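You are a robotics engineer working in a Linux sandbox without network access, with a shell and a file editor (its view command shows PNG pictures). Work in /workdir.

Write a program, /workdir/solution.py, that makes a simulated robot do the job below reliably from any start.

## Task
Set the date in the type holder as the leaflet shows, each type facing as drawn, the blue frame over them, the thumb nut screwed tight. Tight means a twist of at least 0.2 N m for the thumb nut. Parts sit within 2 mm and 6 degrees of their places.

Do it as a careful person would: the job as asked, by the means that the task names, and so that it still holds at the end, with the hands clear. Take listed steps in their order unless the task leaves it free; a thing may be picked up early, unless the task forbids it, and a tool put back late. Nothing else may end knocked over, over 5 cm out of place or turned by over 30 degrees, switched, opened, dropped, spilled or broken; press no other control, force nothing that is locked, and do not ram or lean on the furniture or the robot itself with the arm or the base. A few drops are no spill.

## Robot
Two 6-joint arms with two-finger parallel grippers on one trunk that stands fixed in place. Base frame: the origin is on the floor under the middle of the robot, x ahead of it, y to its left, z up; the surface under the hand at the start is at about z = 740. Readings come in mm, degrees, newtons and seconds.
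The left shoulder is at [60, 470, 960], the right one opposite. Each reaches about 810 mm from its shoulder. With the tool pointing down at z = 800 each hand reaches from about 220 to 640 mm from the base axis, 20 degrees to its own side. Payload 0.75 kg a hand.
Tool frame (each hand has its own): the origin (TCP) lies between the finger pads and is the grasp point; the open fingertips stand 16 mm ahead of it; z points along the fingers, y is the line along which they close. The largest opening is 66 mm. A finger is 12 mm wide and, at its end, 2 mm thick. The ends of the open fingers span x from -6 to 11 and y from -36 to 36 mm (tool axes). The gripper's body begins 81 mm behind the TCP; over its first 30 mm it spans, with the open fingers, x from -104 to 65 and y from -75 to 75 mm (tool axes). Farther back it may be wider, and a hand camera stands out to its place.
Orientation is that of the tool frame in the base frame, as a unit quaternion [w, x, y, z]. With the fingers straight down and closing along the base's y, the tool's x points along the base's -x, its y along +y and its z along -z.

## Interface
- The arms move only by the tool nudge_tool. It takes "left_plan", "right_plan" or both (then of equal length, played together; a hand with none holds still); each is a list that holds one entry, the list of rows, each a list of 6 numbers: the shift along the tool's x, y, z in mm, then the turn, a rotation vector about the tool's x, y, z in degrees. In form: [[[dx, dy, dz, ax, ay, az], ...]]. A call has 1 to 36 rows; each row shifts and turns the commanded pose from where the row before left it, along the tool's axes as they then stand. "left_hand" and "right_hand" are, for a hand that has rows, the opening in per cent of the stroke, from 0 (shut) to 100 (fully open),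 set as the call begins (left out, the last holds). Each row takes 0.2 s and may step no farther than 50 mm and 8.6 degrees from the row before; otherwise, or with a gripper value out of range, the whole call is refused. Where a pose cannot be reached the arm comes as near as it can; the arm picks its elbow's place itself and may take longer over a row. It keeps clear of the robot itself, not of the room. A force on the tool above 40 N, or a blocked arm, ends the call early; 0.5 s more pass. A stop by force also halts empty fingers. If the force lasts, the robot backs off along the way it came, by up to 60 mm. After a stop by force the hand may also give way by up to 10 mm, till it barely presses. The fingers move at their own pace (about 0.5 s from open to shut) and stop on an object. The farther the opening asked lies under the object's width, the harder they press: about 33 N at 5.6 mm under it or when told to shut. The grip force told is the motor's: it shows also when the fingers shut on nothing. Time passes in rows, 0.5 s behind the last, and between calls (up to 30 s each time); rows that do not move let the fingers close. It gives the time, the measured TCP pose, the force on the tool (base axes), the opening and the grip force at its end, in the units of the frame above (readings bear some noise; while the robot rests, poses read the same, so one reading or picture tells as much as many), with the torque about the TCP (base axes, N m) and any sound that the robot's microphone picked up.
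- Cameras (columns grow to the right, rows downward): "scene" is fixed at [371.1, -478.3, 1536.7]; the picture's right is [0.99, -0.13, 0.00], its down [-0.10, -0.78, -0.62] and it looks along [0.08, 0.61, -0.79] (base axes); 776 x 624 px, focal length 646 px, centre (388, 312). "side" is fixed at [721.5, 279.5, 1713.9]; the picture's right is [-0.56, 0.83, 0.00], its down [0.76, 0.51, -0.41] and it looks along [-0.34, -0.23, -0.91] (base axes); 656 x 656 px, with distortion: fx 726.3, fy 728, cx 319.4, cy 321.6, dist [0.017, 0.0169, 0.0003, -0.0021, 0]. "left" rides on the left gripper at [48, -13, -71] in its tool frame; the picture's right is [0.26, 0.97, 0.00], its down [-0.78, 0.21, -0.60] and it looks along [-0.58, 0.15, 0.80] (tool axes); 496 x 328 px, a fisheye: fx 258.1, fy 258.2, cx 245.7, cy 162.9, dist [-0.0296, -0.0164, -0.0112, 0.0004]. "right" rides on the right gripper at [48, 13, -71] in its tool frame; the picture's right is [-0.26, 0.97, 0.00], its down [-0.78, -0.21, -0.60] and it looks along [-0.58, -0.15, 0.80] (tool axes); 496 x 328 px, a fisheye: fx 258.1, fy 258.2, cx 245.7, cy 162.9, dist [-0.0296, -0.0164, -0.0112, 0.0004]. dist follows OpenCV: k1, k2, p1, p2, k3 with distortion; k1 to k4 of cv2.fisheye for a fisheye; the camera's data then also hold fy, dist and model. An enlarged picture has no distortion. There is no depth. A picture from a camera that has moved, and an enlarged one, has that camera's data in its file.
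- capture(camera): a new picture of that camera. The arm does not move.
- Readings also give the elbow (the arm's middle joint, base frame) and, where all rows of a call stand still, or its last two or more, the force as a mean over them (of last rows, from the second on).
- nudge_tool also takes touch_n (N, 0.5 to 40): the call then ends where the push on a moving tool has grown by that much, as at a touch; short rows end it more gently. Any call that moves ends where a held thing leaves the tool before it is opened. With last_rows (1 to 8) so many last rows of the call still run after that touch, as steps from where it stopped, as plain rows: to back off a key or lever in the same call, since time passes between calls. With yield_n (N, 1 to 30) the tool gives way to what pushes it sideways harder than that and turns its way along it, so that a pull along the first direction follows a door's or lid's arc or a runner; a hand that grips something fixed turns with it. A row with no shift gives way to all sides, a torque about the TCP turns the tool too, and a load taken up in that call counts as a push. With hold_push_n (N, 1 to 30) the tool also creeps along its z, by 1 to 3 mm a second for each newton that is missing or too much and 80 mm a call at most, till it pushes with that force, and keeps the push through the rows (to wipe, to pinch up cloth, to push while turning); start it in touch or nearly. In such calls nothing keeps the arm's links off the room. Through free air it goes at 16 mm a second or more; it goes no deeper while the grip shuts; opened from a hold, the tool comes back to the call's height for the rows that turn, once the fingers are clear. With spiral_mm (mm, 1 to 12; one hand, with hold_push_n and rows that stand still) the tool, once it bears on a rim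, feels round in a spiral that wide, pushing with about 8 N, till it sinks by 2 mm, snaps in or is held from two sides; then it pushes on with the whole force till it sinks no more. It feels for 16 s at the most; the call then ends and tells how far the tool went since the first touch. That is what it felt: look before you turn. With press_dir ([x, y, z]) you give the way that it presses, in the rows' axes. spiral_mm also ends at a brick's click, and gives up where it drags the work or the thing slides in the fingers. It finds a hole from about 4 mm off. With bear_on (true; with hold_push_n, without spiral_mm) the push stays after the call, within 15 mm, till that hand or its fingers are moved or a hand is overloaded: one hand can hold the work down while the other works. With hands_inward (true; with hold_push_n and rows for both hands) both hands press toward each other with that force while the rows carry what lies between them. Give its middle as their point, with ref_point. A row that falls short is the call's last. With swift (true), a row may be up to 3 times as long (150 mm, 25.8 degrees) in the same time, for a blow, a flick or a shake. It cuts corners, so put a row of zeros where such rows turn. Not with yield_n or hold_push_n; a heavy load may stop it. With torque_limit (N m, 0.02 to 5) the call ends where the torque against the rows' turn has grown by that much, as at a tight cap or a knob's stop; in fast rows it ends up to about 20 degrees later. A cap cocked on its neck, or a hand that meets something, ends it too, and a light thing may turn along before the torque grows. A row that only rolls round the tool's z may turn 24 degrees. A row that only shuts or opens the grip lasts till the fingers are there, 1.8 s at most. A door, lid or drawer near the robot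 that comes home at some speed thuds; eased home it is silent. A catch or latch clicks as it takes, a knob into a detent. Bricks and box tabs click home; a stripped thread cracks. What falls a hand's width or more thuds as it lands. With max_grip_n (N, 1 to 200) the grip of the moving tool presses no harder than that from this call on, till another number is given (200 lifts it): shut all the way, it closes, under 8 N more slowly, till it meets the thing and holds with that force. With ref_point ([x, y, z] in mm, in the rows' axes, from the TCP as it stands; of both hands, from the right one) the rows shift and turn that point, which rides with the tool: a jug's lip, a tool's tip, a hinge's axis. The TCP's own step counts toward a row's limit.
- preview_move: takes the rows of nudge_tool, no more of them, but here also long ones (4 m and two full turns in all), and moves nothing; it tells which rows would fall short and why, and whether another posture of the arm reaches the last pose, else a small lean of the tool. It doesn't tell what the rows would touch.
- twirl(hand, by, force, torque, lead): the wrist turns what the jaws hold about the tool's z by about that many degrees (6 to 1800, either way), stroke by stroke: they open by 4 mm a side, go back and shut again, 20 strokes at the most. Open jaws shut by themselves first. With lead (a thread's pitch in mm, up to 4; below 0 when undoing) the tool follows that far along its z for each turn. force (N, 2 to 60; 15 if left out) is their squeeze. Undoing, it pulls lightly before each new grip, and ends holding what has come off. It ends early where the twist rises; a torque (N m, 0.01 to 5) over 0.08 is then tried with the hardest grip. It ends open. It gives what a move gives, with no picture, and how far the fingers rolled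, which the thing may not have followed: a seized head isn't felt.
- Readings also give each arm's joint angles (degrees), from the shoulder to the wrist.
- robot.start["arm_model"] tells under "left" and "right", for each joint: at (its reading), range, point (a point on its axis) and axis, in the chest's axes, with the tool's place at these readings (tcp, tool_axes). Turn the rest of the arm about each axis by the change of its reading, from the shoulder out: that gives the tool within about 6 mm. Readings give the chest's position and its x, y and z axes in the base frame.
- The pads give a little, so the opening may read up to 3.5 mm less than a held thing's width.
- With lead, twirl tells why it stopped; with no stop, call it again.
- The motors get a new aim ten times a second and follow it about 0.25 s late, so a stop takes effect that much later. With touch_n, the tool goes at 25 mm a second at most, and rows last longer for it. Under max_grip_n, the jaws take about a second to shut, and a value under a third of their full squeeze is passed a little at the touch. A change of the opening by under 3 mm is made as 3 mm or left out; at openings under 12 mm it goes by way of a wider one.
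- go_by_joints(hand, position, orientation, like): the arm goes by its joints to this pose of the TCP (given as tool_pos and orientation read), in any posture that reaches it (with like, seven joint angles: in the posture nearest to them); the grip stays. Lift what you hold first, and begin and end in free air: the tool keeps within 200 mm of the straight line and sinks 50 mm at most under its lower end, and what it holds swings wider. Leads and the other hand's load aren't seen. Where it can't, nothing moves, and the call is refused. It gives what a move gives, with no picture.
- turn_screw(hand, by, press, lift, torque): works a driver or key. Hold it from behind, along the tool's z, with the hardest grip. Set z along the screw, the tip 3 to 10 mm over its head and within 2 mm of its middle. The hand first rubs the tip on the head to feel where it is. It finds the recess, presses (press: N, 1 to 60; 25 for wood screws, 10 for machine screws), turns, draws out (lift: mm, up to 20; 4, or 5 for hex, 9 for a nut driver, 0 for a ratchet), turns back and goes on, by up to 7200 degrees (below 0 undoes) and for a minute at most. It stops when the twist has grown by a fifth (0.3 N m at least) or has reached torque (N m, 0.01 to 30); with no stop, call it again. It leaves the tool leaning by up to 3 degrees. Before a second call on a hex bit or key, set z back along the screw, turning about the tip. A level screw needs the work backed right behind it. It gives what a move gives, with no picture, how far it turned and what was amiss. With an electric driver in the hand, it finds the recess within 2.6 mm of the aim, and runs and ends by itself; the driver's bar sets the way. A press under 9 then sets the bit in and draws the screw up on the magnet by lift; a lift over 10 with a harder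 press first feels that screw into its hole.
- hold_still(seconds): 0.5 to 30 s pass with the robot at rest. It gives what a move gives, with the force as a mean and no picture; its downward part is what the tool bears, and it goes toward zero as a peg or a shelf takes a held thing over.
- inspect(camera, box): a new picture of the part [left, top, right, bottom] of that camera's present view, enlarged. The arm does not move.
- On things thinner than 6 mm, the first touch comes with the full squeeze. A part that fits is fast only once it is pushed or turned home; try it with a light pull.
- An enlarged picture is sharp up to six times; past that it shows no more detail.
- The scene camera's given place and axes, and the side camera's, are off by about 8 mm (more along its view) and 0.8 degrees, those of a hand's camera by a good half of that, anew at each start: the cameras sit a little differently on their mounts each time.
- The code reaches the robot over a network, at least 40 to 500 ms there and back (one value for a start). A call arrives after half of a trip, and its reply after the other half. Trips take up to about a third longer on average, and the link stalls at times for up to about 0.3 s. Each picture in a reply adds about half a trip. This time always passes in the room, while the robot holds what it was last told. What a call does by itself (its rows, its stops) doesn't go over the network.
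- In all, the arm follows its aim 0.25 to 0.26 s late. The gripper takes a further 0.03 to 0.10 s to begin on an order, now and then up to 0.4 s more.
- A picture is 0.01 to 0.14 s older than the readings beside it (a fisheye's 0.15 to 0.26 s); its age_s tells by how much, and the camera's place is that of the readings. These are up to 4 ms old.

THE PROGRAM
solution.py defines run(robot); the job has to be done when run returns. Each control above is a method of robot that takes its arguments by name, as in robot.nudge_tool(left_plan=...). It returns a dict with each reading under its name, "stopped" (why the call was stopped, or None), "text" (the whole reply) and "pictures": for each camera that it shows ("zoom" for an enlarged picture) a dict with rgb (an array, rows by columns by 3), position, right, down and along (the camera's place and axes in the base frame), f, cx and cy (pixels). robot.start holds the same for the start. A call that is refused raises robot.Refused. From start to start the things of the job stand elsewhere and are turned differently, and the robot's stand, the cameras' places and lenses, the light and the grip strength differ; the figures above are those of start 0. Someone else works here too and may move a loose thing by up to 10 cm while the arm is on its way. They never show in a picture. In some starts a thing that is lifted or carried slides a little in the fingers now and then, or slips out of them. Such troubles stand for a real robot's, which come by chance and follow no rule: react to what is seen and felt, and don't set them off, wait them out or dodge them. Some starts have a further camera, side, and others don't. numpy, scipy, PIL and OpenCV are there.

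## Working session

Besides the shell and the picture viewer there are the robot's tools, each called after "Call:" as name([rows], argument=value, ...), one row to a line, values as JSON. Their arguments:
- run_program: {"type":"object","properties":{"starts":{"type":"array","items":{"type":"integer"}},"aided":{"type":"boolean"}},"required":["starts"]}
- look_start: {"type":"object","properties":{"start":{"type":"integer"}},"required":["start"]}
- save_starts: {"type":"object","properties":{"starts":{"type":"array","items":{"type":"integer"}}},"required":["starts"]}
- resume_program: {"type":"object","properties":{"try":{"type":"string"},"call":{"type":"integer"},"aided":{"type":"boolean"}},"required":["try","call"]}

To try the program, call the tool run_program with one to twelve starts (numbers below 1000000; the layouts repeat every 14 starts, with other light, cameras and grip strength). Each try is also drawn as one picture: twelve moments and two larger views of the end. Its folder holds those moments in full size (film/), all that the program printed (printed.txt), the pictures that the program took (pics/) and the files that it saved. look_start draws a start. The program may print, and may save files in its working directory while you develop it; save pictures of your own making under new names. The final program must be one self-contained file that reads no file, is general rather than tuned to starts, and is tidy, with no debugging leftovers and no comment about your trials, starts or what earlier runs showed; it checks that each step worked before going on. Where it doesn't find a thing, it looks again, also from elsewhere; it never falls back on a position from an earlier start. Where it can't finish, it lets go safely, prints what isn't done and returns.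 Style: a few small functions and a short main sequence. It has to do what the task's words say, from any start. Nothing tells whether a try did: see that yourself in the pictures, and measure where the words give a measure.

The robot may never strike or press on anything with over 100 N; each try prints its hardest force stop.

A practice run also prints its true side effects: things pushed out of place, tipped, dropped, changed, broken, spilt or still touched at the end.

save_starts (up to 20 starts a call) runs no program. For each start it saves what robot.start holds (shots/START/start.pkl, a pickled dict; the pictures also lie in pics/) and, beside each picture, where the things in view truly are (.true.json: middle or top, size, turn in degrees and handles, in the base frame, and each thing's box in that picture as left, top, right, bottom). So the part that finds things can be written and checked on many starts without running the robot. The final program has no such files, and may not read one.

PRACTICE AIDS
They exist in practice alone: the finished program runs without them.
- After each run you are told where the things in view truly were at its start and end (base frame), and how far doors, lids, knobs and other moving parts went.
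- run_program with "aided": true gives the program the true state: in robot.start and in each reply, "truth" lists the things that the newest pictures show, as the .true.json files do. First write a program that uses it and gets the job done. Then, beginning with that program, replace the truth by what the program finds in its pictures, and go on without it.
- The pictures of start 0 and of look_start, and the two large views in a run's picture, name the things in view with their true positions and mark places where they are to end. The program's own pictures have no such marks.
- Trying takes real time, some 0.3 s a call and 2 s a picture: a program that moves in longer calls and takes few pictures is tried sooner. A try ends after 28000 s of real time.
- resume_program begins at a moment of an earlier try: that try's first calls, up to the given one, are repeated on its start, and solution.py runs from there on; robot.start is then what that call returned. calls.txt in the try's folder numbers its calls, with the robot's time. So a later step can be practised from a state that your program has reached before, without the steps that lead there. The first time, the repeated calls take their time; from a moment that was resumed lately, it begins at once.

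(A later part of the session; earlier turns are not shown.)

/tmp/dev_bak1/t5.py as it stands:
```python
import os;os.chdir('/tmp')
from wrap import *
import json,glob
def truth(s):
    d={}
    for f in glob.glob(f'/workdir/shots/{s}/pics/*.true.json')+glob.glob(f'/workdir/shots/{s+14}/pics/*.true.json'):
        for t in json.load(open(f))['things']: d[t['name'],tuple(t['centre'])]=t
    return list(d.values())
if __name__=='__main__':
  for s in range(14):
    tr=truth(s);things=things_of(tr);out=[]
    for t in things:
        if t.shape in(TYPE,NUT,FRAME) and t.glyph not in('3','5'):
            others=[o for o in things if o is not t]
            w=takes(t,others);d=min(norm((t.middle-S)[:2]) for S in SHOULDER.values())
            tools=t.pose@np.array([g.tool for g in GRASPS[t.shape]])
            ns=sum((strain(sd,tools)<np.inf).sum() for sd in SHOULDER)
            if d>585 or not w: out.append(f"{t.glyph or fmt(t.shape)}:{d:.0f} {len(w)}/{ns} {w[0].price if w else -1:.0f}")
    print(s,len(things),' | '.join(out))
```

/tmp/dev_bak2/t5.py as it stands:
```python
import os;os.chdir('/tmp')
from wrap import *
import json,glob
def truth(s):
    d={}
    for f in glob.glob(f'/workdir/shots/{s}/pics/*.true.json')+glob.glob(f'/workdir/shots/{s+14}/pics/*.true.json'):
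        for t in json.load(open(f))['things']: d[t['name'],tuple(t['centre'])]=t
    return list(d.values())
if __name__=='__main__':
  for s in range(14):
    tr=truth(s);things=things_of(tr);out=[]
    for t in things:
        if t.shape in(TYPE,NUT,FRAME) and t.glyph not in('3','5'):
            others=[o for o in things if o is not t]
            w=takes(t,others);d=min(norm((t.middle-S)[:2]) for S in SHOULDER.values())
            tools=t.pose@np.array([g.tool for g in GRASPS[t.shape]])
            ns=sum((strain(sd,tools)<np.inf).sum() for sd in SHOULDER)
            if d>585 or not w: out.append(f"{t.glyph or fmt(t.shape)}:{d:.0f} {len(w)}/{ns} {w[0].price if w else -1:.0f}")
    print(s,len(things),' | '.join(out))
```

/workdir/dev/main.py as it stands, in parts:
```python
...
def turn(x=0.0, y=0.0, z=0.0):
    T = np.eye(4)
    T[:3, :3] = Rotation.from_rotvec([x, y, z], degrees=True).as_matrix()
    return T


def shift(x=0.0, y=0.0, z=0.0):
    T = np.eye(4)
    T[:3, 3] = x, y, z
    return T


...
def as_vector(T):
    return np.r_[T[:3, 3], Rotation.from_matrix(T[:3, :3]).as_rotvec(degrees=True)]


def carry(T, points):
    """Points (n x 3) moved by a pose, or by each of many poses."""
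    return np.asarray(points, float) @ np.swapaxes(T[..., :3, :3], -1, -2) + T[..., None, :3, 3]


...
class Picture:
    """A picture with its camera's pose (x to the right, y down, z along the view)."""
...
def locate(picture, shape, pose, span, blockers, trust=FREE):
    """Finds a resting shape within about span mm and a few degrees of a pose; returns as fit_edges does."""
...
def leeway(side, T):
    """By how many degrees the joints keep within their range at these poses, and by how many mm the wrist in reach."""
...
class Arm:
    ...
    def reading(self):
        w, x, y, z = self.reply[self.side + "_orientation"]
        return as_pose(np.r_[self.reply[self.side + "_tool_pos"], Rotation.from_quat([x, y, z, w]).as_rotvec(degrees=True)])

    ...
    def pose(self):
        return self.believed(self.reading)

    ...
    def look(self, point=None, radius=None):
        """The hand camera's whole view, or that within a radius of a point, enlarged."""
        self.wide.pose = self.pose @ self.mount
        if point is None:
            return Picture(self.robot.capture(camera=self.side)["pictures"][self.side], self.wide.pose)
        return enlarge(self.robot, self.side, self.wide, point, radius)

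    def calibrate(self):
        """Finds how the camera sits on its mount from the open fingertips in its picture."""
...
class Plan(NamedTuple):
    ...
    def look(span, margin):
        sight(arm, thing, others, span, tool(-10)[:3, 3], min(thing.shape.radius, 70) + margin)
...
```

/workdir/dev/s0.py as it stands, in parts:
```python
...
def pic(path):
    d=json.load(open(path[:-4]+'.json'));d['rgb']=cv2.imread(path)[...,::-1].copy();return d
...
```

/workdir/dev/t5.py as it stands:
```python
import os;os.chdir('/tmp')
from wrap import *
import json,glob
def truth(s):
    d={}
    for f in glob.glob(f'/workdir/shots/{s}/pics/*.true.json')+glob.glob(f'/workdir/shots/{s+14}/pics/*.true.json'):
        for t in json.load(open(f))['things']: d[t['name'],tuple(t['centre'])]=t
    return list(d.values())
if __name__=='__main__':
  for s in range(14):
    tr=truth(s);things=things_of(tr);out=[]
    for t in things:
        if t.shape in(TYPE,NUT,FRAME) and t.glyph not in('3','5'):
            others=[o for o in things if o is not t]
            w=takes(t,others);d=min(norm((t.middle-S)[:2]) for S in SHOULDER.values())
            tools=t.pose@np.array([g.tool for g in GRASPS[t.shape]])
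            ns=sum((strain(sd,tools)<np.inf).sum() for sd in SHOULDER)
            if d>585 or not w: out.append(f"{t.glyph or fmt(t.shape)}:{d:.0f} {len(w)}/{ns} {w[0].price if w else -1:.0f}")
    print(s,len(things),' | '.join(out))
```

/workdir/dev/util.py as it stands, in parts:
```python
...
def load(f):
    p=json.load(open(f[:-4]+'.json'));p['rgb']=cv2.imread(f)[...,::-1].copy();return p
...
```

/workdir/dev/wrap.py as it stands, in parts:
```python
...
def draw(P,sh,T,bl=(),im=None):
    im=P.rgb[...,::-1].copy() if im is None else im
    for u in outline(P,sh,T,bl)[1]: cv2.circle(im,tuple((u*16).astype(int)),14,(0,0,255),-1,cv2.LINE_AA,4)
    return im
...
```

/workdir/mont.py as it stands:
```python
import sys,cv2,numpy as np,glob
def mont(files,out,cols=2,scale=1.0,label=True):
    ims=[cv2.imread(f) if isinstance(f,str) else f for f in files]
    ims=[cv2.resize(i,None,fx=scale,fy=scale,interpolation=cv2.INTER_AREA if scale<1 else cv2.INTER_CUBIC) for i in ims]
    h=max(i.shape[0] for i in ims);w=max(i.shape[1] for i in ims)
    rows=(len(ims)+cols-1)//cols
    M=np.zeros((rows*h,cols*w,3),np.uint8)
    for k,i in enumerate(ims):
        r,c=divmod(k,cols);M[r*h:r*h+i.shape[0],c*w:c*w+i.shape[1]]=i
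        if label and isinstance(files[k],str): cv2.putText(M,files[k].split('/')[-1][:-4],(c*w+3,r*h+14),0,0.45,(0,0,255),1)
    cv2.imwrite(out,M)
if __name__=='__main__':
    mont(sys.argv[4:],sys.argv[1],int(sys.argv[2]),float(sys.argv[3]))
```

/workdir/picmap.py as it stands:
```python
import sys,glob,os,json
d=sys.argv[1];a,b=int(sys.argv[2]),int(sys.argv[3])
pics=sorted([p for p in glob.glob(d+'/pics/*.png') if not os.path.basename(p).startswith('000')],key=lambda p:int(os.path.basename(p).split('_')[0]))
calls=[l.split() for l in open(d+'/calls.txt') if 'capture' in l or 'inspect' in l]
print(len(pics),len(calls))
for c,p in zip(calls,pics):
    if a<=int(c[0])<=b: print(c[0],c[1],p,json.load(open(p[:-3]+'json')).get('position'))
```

```bash
cd /workdir; python3 mont.py v/a.png 2 1.8 runs/051_start152/a.png runs/051_start152/b.png; cat dev/p2_vision.py
```

```text
# ---------------------------------------------------------------- pictures

class Picture:
    """A picture with its camera's pose (x to the right, y down, z along the view)."""

    def __init__(self, data, pose=None):
        self.rgb, self.f = data["rgb"], float(data["f"])
        self.focal = np.array([self.f, data.get("fy", self.f)])
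        self.centre = np.array([data["cx"], data["cy"]]) - 0.5
        self.size = np.array(self.rgb.shape[1::-1])
        self.fisheye, self.dist = data.get("model") == "fisheye", np.array(data.get("dist", np.zeros(5)), float)
        if pose is None:
            axes = Rotation.from_matrix(np.array([data["right"], data["down"], data["along"]]).T)
            pose = as_pose(np.r_[data["position"], axes.as_rotvec(degrees=True)])
        self.pose = pose
        self.tone = cv2.GaussianBlur(np.sqrt(self.rgb.astype(np.float32) * 255), (0, 0), 0.8)

    @property
    def eye(self):
        return self.pose[:3, 3]

    def pixels(self, points):
        X = (points - self.eye) @ self.pose[:3, :3]
        side, k = norm(X[..., :2]) + 1e-9, self.dist
        if self.fisheye:
            a = np.minimum(np.arctan2(side, X[..., 2]), 1.3)
            r = a * (1 + k[0] * a ** 2 + k[1] * a ** 4 + k[2] * a ** 6 + k[3] * a ** 8)
        else:
            r = np.minimum(side / np.maximum(X[..., 2], 1e-3), 5)
            r = r * (1 + k[0] * np.minimum(r, 1) ** 2 + k[1] * np.minimum(r, 1) ** 4)
        return X[..., :2] * (r / side)[..., None] * self.focal + self.centre

    def ray(self, pixel):
        way = unit(np.r_[(pixel - self.centre) / self.focal, 1])
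        for _ in range(30):
            miss = (pixel - self.pixels(self.eye + self.pose[:3, :3] @ way)) / self.focal
            way = unit(way + np.r_[miss, 0] * 0.8)
        return self.pose[:3, :3] @ way

    def on_level(self, pixel, z):
        ray = self.ray(pixel)
        return self.eye + ray * (z - self.eye[2]) / min(ray[2], -1e-3)

    def shows(self, pixels, border=4):
        return ((pixels > border) & (pixels < self.size - border - 1)).all(-1)

    def scale(self, point):
        """Pixels for each mm at a point."""
        return self.f / norm(point - self.eye)


def sample(image, pixels):
    """The image's values at an array (rows x columns x 2) of pixels."""
    pixels = pixels.astype(np.float32)
    return cv2.remap(image, pixels[..., 0], pixels[..., 1], cv2.INTER_CUBIC, borderMode=cv2.BORDER_REPLICATE)


def outline(picture, shape, pose, blockers=()):
    """The shape's edge points that should show in the picture, their pixels and the edges' normals there."""
    points, ways = shape.seen_from(carry(inv(pose), [picture.eye])[0])
    world = carry(pose, points)
    pixels = picture.pixels(world)
    tangent = picture.pixels(world + 0.1 * ways @ pose[:3, :3].T) - pixels
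    keep = picture.shows(pixels) & (norm(tangent) > 0.015 * picture.scale(world))
    for thing in blockers:
        keep[keep] = ~thing.hides(world[keep], picture.eye)
    return points[keep], pixels[keep], unit(tangent[keep])[:, ::-1] * [-1, 1]


def nearest_edges(picture, pixels, normals, reach):
    """How far along each normal the picture has a clear edge (nan for none)."""
    step = max(0.5, reach / 16)
    offsets = np.arange(-reach - step, reach + 1.5 * step, step)
    lines = pixels[:, None] + offsets[:, None] * normals[:, None]
    profile = sum(sample(picture.tone, lines + k * normals[:, None, ::-1] * [-1, 1]) for k in (-1.5, 0, 1.5)) / 3
    slope = norm(profile[:, 2:] - profile[:, :-2]) / (2 * step)
    before, peak, after, offsets = slope[:, :-2], slope[:, 1:-1], slope[:, 2:], offsets[2:-2]
    merit = np.sqrt(peak) * np.exp(-1.5 * (offsets / reach) ** 2) * ((peak >= before) & (peak > after) & (peak > 2.5))
    best = np.arange(len(pixels)), merit.argmax(1)
    fine = (before - after)[best] / (2 * np.minimum((before - 2 * peak + after)[best], -1e-6))
    return np.where(merit[best] > 0, offsets[best[1]] + step * np.clip(fine, -1, 1), np.nan)


# How far the six numbers of a pose may be off: as they like, with the tilt known, with the whole turn known.
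FREE, LEVEL, PARALLEL = (30, 30, 30, 10, 10, 10), (30, 30, 30, 0.04, 0.04, 10), (30, 30, 30, 0.3, 0.3, 0.3)
NUDGES = np.array([as_pose(v) for v in 0.01 * np.eye(6)])


def fit_edges(picture, shape, pose, blockers, reach, trust=FREE, prior=None):
    """Moves the shape till its edges lie on those of the picture, searching that many pixels wide at first.

    The trust is put in the prior pose, or else the given one. Returns the pose and the share of the edges found.
    """
    first, prior, stiff = pose, pose if prior is None else prior, 1 / np.square(trust)
    for width in np.r_[np.geomspace(reach, 2.5, 6), 2.0, 2.0]:
        points, pixels, normals = outline(picture, shape, pose, blockers)
        if len(points) < 20:
            return first, 0.0
        miss = nearest_edges(picture, pixels, normals, width)
        J = ((picture.pixels(carry(pose @ NUDGES, points)) - pixels) * normals).sum(2).T[np.isfinite(miss)] / 0.01
        miss, step = miss[np.isfinite(miss)], np.zeros(6)
        for _ in range(6):
            weighted = J.T / (1 + ((miss - J @ step) / (0.25 * width)) ** 2)
            step = np.linalg.solve(weighted @ J + np.diag(stiff), weighted @ miss - stiff * as_vector(inv(prior) @ pose))
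        pose = pose @ as_pose(step)
    return pose, np.sum(np.abs(miss - J @ step) < 1.3) / len(points)


def edge_maps(picture, shrink, pad):
    """For each of eight directions, where the shrunken picture has an edge across it."""
    small = cv2.resize(picture.tone, None, fx=1 / shrink, fy=1 / shrink, interpolation=cv2.INTER_AREA)
    gx, gy = cv2.Sobel(small, -1, 1, 0) / 8, cv2.Sobel(small, -1, 0, 1) / 8
    maps = []
    for a in np.arange(8) * np.pi / 8:
        across, slant = norm(gx * np.cos(a) + gy * np.sin(a)), norm(gy * np.cos(a) - gx * np.sin(a))
        edge = np.clip(across - 2 * slant, 0, 8).astype(np.float32)
        maps.append(np.pad(cv2.GaussianBlur(edge, (0, 0), 1.2) - cv2.GaussianBlur(edge, (0, 0), 6), pad))
    return np.array(maps)


def slide_onto_edges(picture, shape, poses, span, blockers=(), keep=3, grain=0.6):
    """Slides each pose up to span mm across the view; returns those that then match the picture's edges best."""
    middle = carry(poses[0], [shape.middle])[0]
    shrink = float(np.clip(picture.scale(middle) * grain, 1, 8))
    n = int(span * picture.scale(middle) / shrink) + 1
    maps, ranked = edge_maps(picture, shrink, n), []
    for pose in poses:
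        points, pixels, normals = (a[::2] for a in outline(picture, shape, pose, blockers))
        if len(points) < 10:
            continue
        bins = np.round(np.arctan2(normals[:, 1], normals[:, 0]) * 8 / np.pi).astype(int) % 8
        cells = np.minimum(((pixels + 0.5) / shrink).astype(int), np.array(maps.shape[:0:-1]) - 2 * n - 1)
        score = sum(maps[k, v:v + 2 * n + 1, u:u + 2 * n + 1] for k, (u, v) in zip(bins, cells))
        v, u = np.unravel_index(score.argmax(), score.shape)
        ranked.append((score[v, u] / np.sqrt(len(points)), pose, points, pixels + shrink * np.array([u - n, v - n])))
    ranked.sort(key=lambda entry: -entry[0])
    return [pose_for_pixels(picture, *entry[1:]) for entry in ranked[:keep]], shrink


def pose_for_pixels(picture, pose, points, pixels):
    """The pose near the given one that puts the points at those pixels."""
    for _ in range(3):
        now = picture.pixels(carry(pose, points))
        J = (picture.pixels(carry(pose @ NUDGES, points)) - now).reshape(6, -1).T / 0.01
        pose = pose @ as_pose(np.linalg.solve(J.T @ J + np.diag([0.01] * 3 + [5.0] * 3), J.T @ (pixels - now).ravel()))
    return pose


def fits(picture, shape, poses, span, blockers=(), keep=3, grain=0.6, trust=FREE, prior=None):
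    """Poses near these that fit the picture, each with the share of its edges that were found, the best first."""
    starts, shrink = slide_onto_edges(picture, shape, poses, span, blockers, keep, grain)
    results = [fit_edges(picture, shape, start, blockers, 3 * shrink + 2, trust, prior) for start in starts]
    return sorted(results, key=lambda fit: -fit[1]) or [(poses[0], 0.0)]


def locate(picture, shape, pose, span, blockers, trust=FREE):
    """Finds a resting shape within about span mm and a few degrees of a pose; returns as fit_edges does."""
    anchor = [np.vstack([outline(picture, shape, pose)[0], shape.middle]).mean(0)]
    middle = carry(pose, anchor)[0]

    def change(fit):
        return np.r_[carry(fit[0], anchor)[0] - middle, as_vector(fit[0] @ inv(pose))[3:]]

    twists = range(-8, 9, 2) if shape.radius > 50 else (-10, 0, 10)
    poses = [shift(*unit(middle - picture.eye) * depth) @ about(middle, turn(z=a)) @ pose
             for depth in np.linspace(-0.7, 0.7, 5) * span for a in twists]
    found, places = fits(picture, shape, poses, span, blockers, 3 if span < 10 else 6, trust=trust, prior=pose), []
    for step in map(change, found[:] if span >= 10 else ()):  # a long slide distorts the view, so it only points the way
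        place = picture.on_level(picture.pixels(middle + step[:3]), middle[2])
        if len(places) < 3 and all(norm(place - other) > 6 for other in places):
            places.append(place)
            guess = shift(*place - middle) @ about(middle, turn(z=step[5])) @ pose
            found.append(locate(picture, shape, guess, 9, blockers, trust))
    return max(found, key=lambda fit: fit[1] - np.sum(np.square(change(fit) / (120, 120, 40, 25, 25, 80))))


def glyph_template(strokes):
    image = np.zeros((76, 56), np.float32)
    cv2.polylines(image, [np.round(np.array(s) * 4 + [27.5, 37.5]).astype(np.int32) for s in strokes], False, 1.0, 10)
    return cv2.GaussianBlur(image, (0, 0), 1.5)


TEMPLATES = {glyph: glyph_template(strokes) for glyph, strokes in GLYPHS.items()}


def read_glyph(picture, pose, blockers=()):
    """The glyph on a type (None if it can't be read), and its pose turned so that the glyph stands along +y."""
    x, y = np.meshgrid((np.arange(56) - 27.5) / 4, (np.arange(76) - 37.5) / 4)
    face = carry(pose, np.c_[x.ravel(), y.ravel(), np.full(x.size, 29.8)])
    pixels = picture.pixels(face)
    if unit(picture.eye - face.mean(0)) @ pose[:3, 2] < 0.3 or not picture.shows(pixels, 0).all():
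        return None, pose
    shown = np.ones(x.size, bool)
    for thing in blockers:
        shown &= ~thing.hides(face, picture.eye)
    if shown.mean() < 0.7:
        return None, pose
    dark = -sample(picture.tone[..., 0], pixels.reshape(76, 56, 2)).ravel()[shown]
    matches = sorted(((np.corrcoef(dark, template.ravel()[::way][shown])[0, 1], glyph, way)
                      for glyph, template in TEMPLATES.items() for way in (1, -1)), reverse=True)
    match, glyph, way = matches[0]
    if not match > max(0.6, matches[1][0] + 0.06):
        return None, pose
    return glyph, pose @ turn(z=90 - 90 * way)
```

View /workdir/v/a.png

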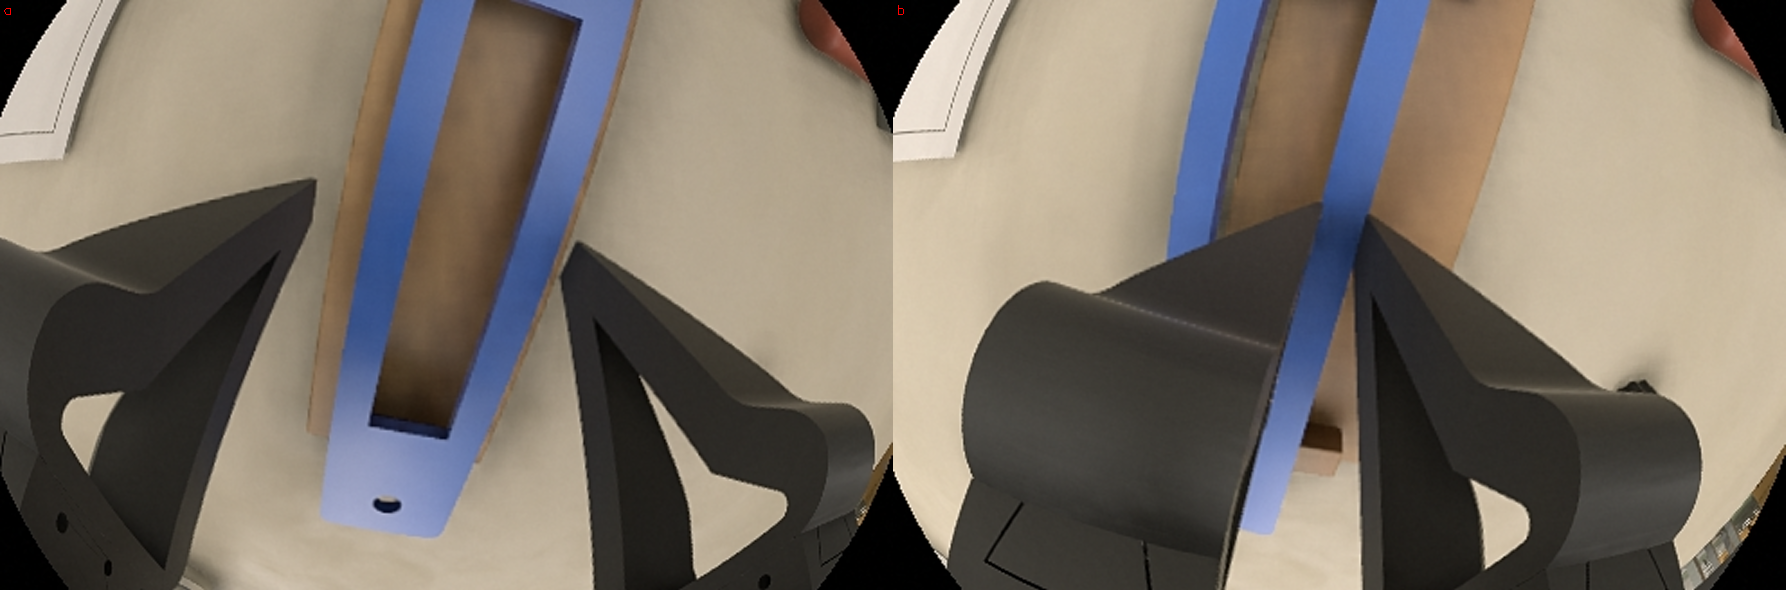

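Call:
save_starts(starts=[152,146,148])

```text
shots/152: start.pkl, pics/000_scene.true.json, pics/000_right.true.json, pics/000_left.true.json, pics/000_side.true.json
shots/146: start.pkl, pics/000_scene.true.json, pics/000_right.true.json, pics/000_left.true.json, pics/000_side.true.json
shots/148: start.pkl, pics/000_scene.true.json, pics/000_right.true.json, pics/000_left.true.json, pics/000_side.true.json
```

```bash
cd /workdir/dev; cat s0.py | head -40; cat py; python3 ../picmap.py ../runs/049_start152 0 30; sed -n 150,320p p1_geom.py
```

```text
from t5 import *
import cv2
def pic(path):
    d=json.load(open(path[:-4]+'.json'));d['rgb']=cv2.imread(path)[...,::-1].copy();return d
WIDE=[(int(p.split('start')[1].split('/')[0]),p) for p in sorted(glob.glob('/workdir/runs/022_start*/pics/*.png')) if ('scene' in p or 'side' in p) and '000_' not in p]
SHOTS=[(s,p) for s in range(20) for p in sorted(glob.glob(f'/workdir/shots/{s}/pics/000_s*.png'))]
def known(s):
    T=things_of(truth(s%14))
    return [t for k,t in enumerate(T) if not any(o.shape is t.shape and norm(o.middle-t.middle)<5 for o in T[:k])]
def tiles(ims,cols,path,size=None):
    h,w=size or (max(i.shape[0] for i in ims),max(i.shape[1] for i in ims))
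    out=np.zeros((h*((len(ims)-1)//cols+1),w*cols,3),np.uint8)
    for k,i in enumerate(ims):
        f=min(h/i.shape[0],w/i.shape[1]);i=cv2.resize(i,None,fx=f,fy=f,interpolation=cv2.INTER_AREA)[:h,:w]
        out[k//cols*h:k//cols*h+i.shape[0],k%cols*w:k%cols*w+i.shape[1]]=i
    cv2.imwrite('/workdir/v/'+path,out)
def source(overlay):
    """the saved picture that an overlay was drawn on"""
    o=cv2.imread(overlay);best=(1e9,None)
    for f in glob.glob(os.path.dirname(overlay)+'/pics/*.png'):
        i=cv2.imread(f)
        if i.shape==o.shape: best=min(best,(np.abs(i[::4,::4].astype(int)-o[::4,::4]).mean(),f))
    return best[1]
#!/bin/bash
PYTHONPATH=$PYTHONPATH:/workdir/dev exec python3 "$@"
234 234
2 1.6 ../runs/049_start152/pics/002_zoom.png [280.0, 119.8, 1071.5]
6 8.4 ../runs/049_start152/pics/007_zoom.png [353.8, -230.7, 1114.3]
9 13.3 ../runs/049_start152/pics/011_scene.png [808.2, -595.6, 1491.1]
10 14.2 ../runs/049_start152/pics/012_zoom.png [808.2, -595.6, 1491.1]
11 15.9 ../runs/049_start152/pics/013_zoom.png [808.2, -595.6, 1491.1]
12 16.7 ../runs/049_start152/pics/014_zoom.png [808.2, -595.6, 1491.1]
13 17.3 ../runs/049_start152/pics/015_zoom.png [808.2, -595.6, 1491.1]
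14 17.7 ../runs/049_start152/pics/016_zoom.png [808.2, -595.6, 1491.1]
15 18.1 ../runs/049_start152/pics/017_zoom.png [808.2, -595.6, 1491.1]
16 18.4 ../runs/049_start152/pics/018_zoom.png [808.2, -595.6, 1491.1]
17 18.9 ../runs/049_start152/pics/020_zoom.png [808.2, -595.6, 1491.1]
18 19.2 ../runs/049_start152/pics/021_zoom.png [808.2, -595.6, 1491.1]
19 19.6 ../runs/049_start152/pics/022_zoom.png [808.2, -595.6, 1491.1]
20 20.1 ../runs/049_start152/pics/023_zoom.png [808.2, -595.6, 1491.1]
23 26.9 ../runs/049_start152/pics/027_zoom.png [403.0, 11.4, 949.5]
25 34.8 ../runs/049_start152/pics/030_scene.png [808.2, -595.6, 1491.1]
28 41.3 ../runs/049_start152/pics/034_zoom.png [333.4, -26.7, 938.8]
30 49.2 ../runs/049_start152/pics/037_scene.png [808.2, -595.6, 1491.1]
    def distance(self, points):
        """Roughly how far points lie outside the solids."""
        return np.min([(points @ faces[:, :3].T + faces[:, 3]).max(-1) for faces in self.faces], axis=0)

    def hides(self, points, eye):
        hidden = np.zeros(len(points), bool)
        for faces in self.faces:
            start = points @ faces[:, :3].T + faces[:, 3] + 0.25
            slope = (eye - points) @ faces[:, :3].T + 1e-9
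            enter = np.where(slope < 0, -start / slope, 0).max(1)
            leave = np.where(slope > 0, -start / slope, 1).min(1)
            hidden |= np.maximum(enter, 0) < np.minimum(leave, 1)
        return hidden

    def seen_from(self, eye):
        """Points on the edges that show from a place, and the edges' directions there."""
        points, ways = self.points, self.ways
        for a, b, radius in self.rods:
            a, b = np.array(a, float), np.array(b, float)
            side = unit(np.cross(b - a, eye - a)) * radius
            p, w = along([(a + side, b + side), (a - side, b - side)], self.spacing)
            points, ways = np.vstack([points, p]), np.vstack([ways, w])
        shown = ~self.hides(points, eye)
        return points[shown], ways[shown]


def bulk(*solids):
    """A shape that only takes up room."""
    return Shape([((0, 0, 0), (0, 0, 1))], solids, 1.0)


def holder_shape():
    """The handle points along -x and the front, with the label, faces -y."""
    dot = (10.3, 14.55, -8.9, -4.2, 20.9, 40.6)
    edges = box_edges(*dot) + box_edges(-104, 104, -24.1, 24.1, 0, 24.5)[8:] + rectangle(-104, 104, -24.1, 24.1, 0)
    solids = [box(*dot), box(-104, 104, -24.1, 24.1, 0, POCKET_FLOOR - 2.5), box(-169, -112, -7, 7, 5, 20)]
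    for s in (1, -1):
        edges += rectangle(72.4 * s, 104 * s, -24.1, 24.1, 24.5)
        edges += [((-72.4, y * s, 21), (72.4, y * s, 21)) for y in (16, 24.1)]
        solids += [box(72.4 * s, 104 * s, -24.1, 24.1, 0, 24.5), box(-72.4, 72.4, 16 * s, 24.1 * s, 0, 21)]
    for x0, x1 in ((-71, -54.4), (-34.85, -29.35), (8.7, 16.2), (54.3, 71)):
        edges += rectangle(x0, x1, -14.55, 14.55, 20.9)
        solids.append(box(x0, x1, -14.55, 14.55, 0, 20.9))
    edges += line(*ring(STUD_X, STUD_TOP, 3.1, 10)) + line(*ring(-STUD_X, 36.2, 2.1, 8))
    solids += [box(85.5, 90.5, -2.5, 2.5, 24, 41), box(-90.5, -85.5, -2.5, 2.5, 24, 35)]
    rods = [((STUD_X, 0, 26), (STUD_X, 0, 39), 4), ((-STUD_X, 0, 26), (-STUD_X, 0, 32), 4),
            ((-120, 0, 12.7), (-160, 0, 12.7), 10.55)]
    return Shape(edges, solids, 2.5, rods)


def type_shape():
    foot, head = (-8, 8, -14, 14, 0, 12.7), (-7.85, 7.85, -9.95, 9.95, 12.7, 28.9)
    return Shape(box_edges(*foot) + box_edges(*head)[4:], [box(*foot), box(*head[:4], 12, 28.9)], 1.5)


def frame_shape():
    edges = []
    for z, s in itertools.product((0, 5), (1, -1)):
        edges += [((-98, 21 * s, z), (98, 21 * s, z)), ((104 * s, -15, z), (104 * s, 15, z)),
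                  ((-55, 11.1 * s, z), (55, 11.1 * s, z)), ((55 * s, -11.1, z), (55 * s, 11.1, z))]
    edges += line(*ring(STUD_X, 5, 4.6, 12)) + line(*ring(-STUD_X, 5, 4.6, 12))
    solids = [b for s in (1, -1) for b in (box(55 * s, 104 * s, -21, 21, 0, 5), box(-104, 104, 11.1 * s, 21 * s, 0, 5))]
    return Shape(edges, solids, 2.5, twins=(np.eye(4), turn(z=180)))


def nut_shape():
    angles = np.radians(np.arange(0, 361, 5))
    radii, edges = 14 - 1.3 * np.abs(np.cos(6 * angles)) ** 1.5, []
    for rim, face in ((1, 0), (11, 12)):
        edges += line(*[(r * np.cos(a), r * np.sin(a), rim) for r, a in zip(radii, angles)]) + line(*ring(0, face, 4.25, 20))
    twins = [turn(z=z) for z in range(0, 360, 30)]
    return Shape(edges, [ring(0, 0, 12.9, 12) + ring(0, 12, 12.9, 12)], 1.2, [((0, 0, 2), (0, 0, 10), 13.8)], twins)


def wooden_shape(*blocks):
    """The solids are a little lower than the blocks, as the fingertips may come down to them."""
    edges = [edge for block in blocks for edge in box_edges(*block)]
    return Shape(edges, [box(*block[:4], -6, block[5] - 2.5) for block in blocks], 4)


def leaflet_shape():
    """A sheet that leans back over its foot; its front faces -y."""
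    sheet = [(-210, -96.5, 1), (210, -96.5, 1), (210, 56.5, 265), (-210, 56.5, 265)]
    return Shape(line(*sheet, sheet[0]), [sheet + [(-210, 96.5, 0), (210, 96.5, 0)]], 6)


@functools.cache
def finger_shape(gap):
    """Both fingers in the tool's frame, with the edges of their outline as the hand's camera sees it."""
    edges, solids = [], []
    for s in (1, -1):
        def at(x, y, z):
            return x, s * (gap / 2 + y), z
        edges += line(at(-16.9, 3.86, -24), at(-3, 0, 16), at(6.95, 0, 16)) + line(at(6.95, 1.76, 16), at(13.05, 15.05, -14))
        solids.append([at(-3, 0, 16), at(6.95, 0, 16), at(-3, 1.76, 16), at(6.95, 1.76, 16),
                       at(-23, 5.5, -42), at(30, 5.5, -42), at(-13, 27.5, -42), at(18.8, 27.5, -42)])
    return Shape(edges, solids, 1.0)


@functools.cache
def hand_shape(gap):
    """The fingers, their carriers and the body."""
    carriers = [box(-32, 32, s * gap / 2, s * (gap / 2 + 44), -81, -42) for s in (1, -1)]
    return bulk(*finger_shape(gap).solids, *carriers, *BODY.solids)


HOLDER, TYPE, FRAME, NUT = holder_shape(), type_shape(), frame_shape(), nut_shape()
BOARD, LEAFLET = wooden_shape((-90, 90, -55, 55, 0, 8)), leaflet_shape()
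REST = wooden_shape((-80, 80, -30, 30, 0, 4), (-75, -65, -15, 15, 4, 16), (65, 75, -15, 15, 4, 16))
BODY = bulk(box(28, 70, -36, 36, -110, -62), box(-108, 60, -78, 78, -200, -78))  # the hand's camera and the gripper's body
UNKNOWN = bulk(box(-60, 60, -60, 60, 0, 100))  # the room that is left round a thing not made out

# The middle lines of the mirrored glyphs on a type's face.
GLYPHS = {
    "1": [[(3, 4), (-0.8, 7), (-0.8, -7)]],
    "2": [arc(0, 3.3, 4, 10, 215) + [(4.1, -7.1), (-4.1, -7.1)]],
    "3": [arc(0, 3.6, 3.5, 30, 270) + arc(0, -3.3, 3.8, 90, 325)],
    "5": [[(-4, 7.1), (3.3, 7.1)] + arc(0.3, -2.8, 4.3, 40, 320)],
    "7": [[(4, 7.1), (-4.4, 7.1), (1, -6.9)]],
    "K": [[(3.9, 7), (3.9, -7.1)], [(3.9, -1.6), (-4.4, 6.8)], [(0.8, 1), (-4.4, -7.1)]],
}


class Thing:
    def __init__(self, shape, pose, glyph=None):
        self.shape, self.pose, self.glyph = shape, pose, glyph
        self.doubted = False  # whether a hand's camera should have a look at it first

    @property
    def middle(self):
        return carry(self.pose, [self.shape.middle])[0]

    def hides(self, points, eye):
        back = inv(self.pose)
        return self.shape.hides(carry(back, points), carry(back, [eye])[0])


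class Step(NamedTuple):
    name: str
    shape: Shape
    glyph: str
    seat: np.ndarray  # the part's pose in the holder's frame; the nut's where the thread begins


STEPS = [Step("type " + glyph, TYPE, glyph, shift(x, 0, POCKET_FLOOR)) for glyph, x in DATE]
STEPS += [Step("frame", FRAME, None, shift(z=FRAME_SEAT)), Step("thumb nut", NUT, None, shift(STUD_X, 0, NUT_START))]
STAND = Thing(bulk(box(-300, 208, -700, 700, 0, 840)), np.eye(4))  # the robot's own
OTHER_KIT = Thing(bulk(box(0, 400, 0, 200, 0, 84)), shift(350, SIDE, TABLE))  # where another job's parts may stand


@functools.cache
def assembly(done):
    """The holder with the parts of that many steps in it."""
    parts = [(HOLDER, np.eye(4))] + [(step.shape, step.seat) for step in STEPS[:done]]
    edges = np.vstack([carry(pose, shape.edges) for shape, pose in parts])
    return Shape(edges, [carry(pose, solid) for shape, pose in parts for solid in shape.solids], 2.0, HOLDER.rods)


def clearance(shape, poses, things, floor=TABLE):
    """Roughly how far a shape at each of these poses stays from the things and above the floor, up to 30 mm."""
    least = np.minimum(carry(poses, shape.corners)[..., 2].min(1) - floor + 2.5, 30)
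    for thing in [STAND, *things]:
        relative = inv(thing.pose) @ poses
        near = shape.distance(carry(inv(relative), [thing.shape.middle])[:, 0]) < thing.shape.radius + least
        if near.any():
            ours = thing.shape.distance(carry(relative[near], shape.skin)).min(1)
            theirs = shape.distance(carry(inv(relative[near]), thing.shape.skin)).min(1)
            least[near] = np.min([least[near], ours, theirs], axis=0)
    return least
```

```bash
cd /workdir/dev; cat > d152.py <<'E'
from s0 import *
import pickle
st=pickle.load(open('/workdir/shots/152/start.pkl','rb'))
class R: start=st
a=Arm(R,'left');D='/workdir/runs/049_start152/pics/'
def cam(p): return Picture(pic(D+p)).pose
def at(p):
    read=cam(p)@inv(a.given_mount);x,y,z,w=Rotation.from_matrix(read[:3,:3]).as_quat()
    a.reply=dict(a.reply);a.reply['left_tool_pos']=read[:3,3].tolist();a.reply['left_orientation']=[w,x,y,z]
    a.look=lambda *k:Picture(pic(D+p),a.pose@a.mount)
at('002_zoom.png');a.calibrate();print('mount',as_vector(inv(a.given_mount)@a.mount),a.calibrated)
F=shift(611,197,756)@turn(z=-81)
for p in ('310','312','323'):
    at(p+'_zoom.png');a.reply['left_finger_gap']=56.1 if p=='323' else 64
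    P=a.look();T,f=locate(P,FRAME,F,25,[a.fingers]);print(p,f,'read',a.reading[:3,3],a.q,'frame',as_vector(T))
    tips=carry(inv(T)@a.pose,[(x,y,16) for y in (-20.7,20.7,-28,28) for x in (-3,7)]);print(tips[:,2], tips[:,1], tips[:2,0])
    cv2.imwrite(f'/workdir/v/{p}.png',draw(P,FRAME,T,[a.fingers]))
a.reply['left_tool_pos']=[614.1, 201.0, 775.7];a.reply['left_orientation']=[0.053, 0.764, -0.638, 0.077]
tips=carry(inv(T)@a.pose,[(x,y,16) for y in (-20.7,20.7,-28,28) for x in (-3,7)]);print(tips[:,2], tips[:,1]);print(a.q,leeway('left',a.reading))
E
./py d152.py
```

```text
mount [-0.6  0.1  1.9 -0.2 -0.1  0.2] True
310 1.0 read [603.2 226.2 827.5] [ -21.3   55.2   46.    -9.    73.2 -117.2] frame [612.5 200.3 755.   -0.4   1.1 -79.4]
[56.5 58.4 55.3 57.2 56.7 58.6 55.1 56.9] [ 15.6  15.2 -25.7 -26.2  22.9  22.5 -33.  -33.5] [-26.9 -17. ]
312 0.9287671232876712 read [611.7 209.  800. ] [ -22.6   62.1   37.6   -8.5   74.4 -121.1] frame [610.7 197.7 754.6  -0.5   1.4 -79.6]
[29.6 31.5 28.4 30.3 29.8 31.7 28.2 30.1] [ 23.3  23.2 -18.1 -18.2  30.6  30.5 -25.4 -25.5] [-11.5  -1.7]
323 0.9781420765027322 read [611.7 202.2 780.2] [ -23.2   64.3   37.    -8.7   72.4 -121.4] frame [611.1 198.7 755.7  -0.1   0.9 -79.5]
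[ 8.7 10.6  7.8  9.7  8.9 10.8  7.6  9.5] [ 22.   21.9 -19.4 -19.5  29.3  29.2 -26.7 -26.8] [-3.4  6.4]
[4.3 6.3 3.2 5.1 4.5 6.5 3.  4.9] [ 24.2  24.2 -17.1 -17.2  31.5  31.5 -24.4 -24.5]
[ -23.2   65.4   35.8   -8.8   72.2 -121.3] 7.818320835989482
```

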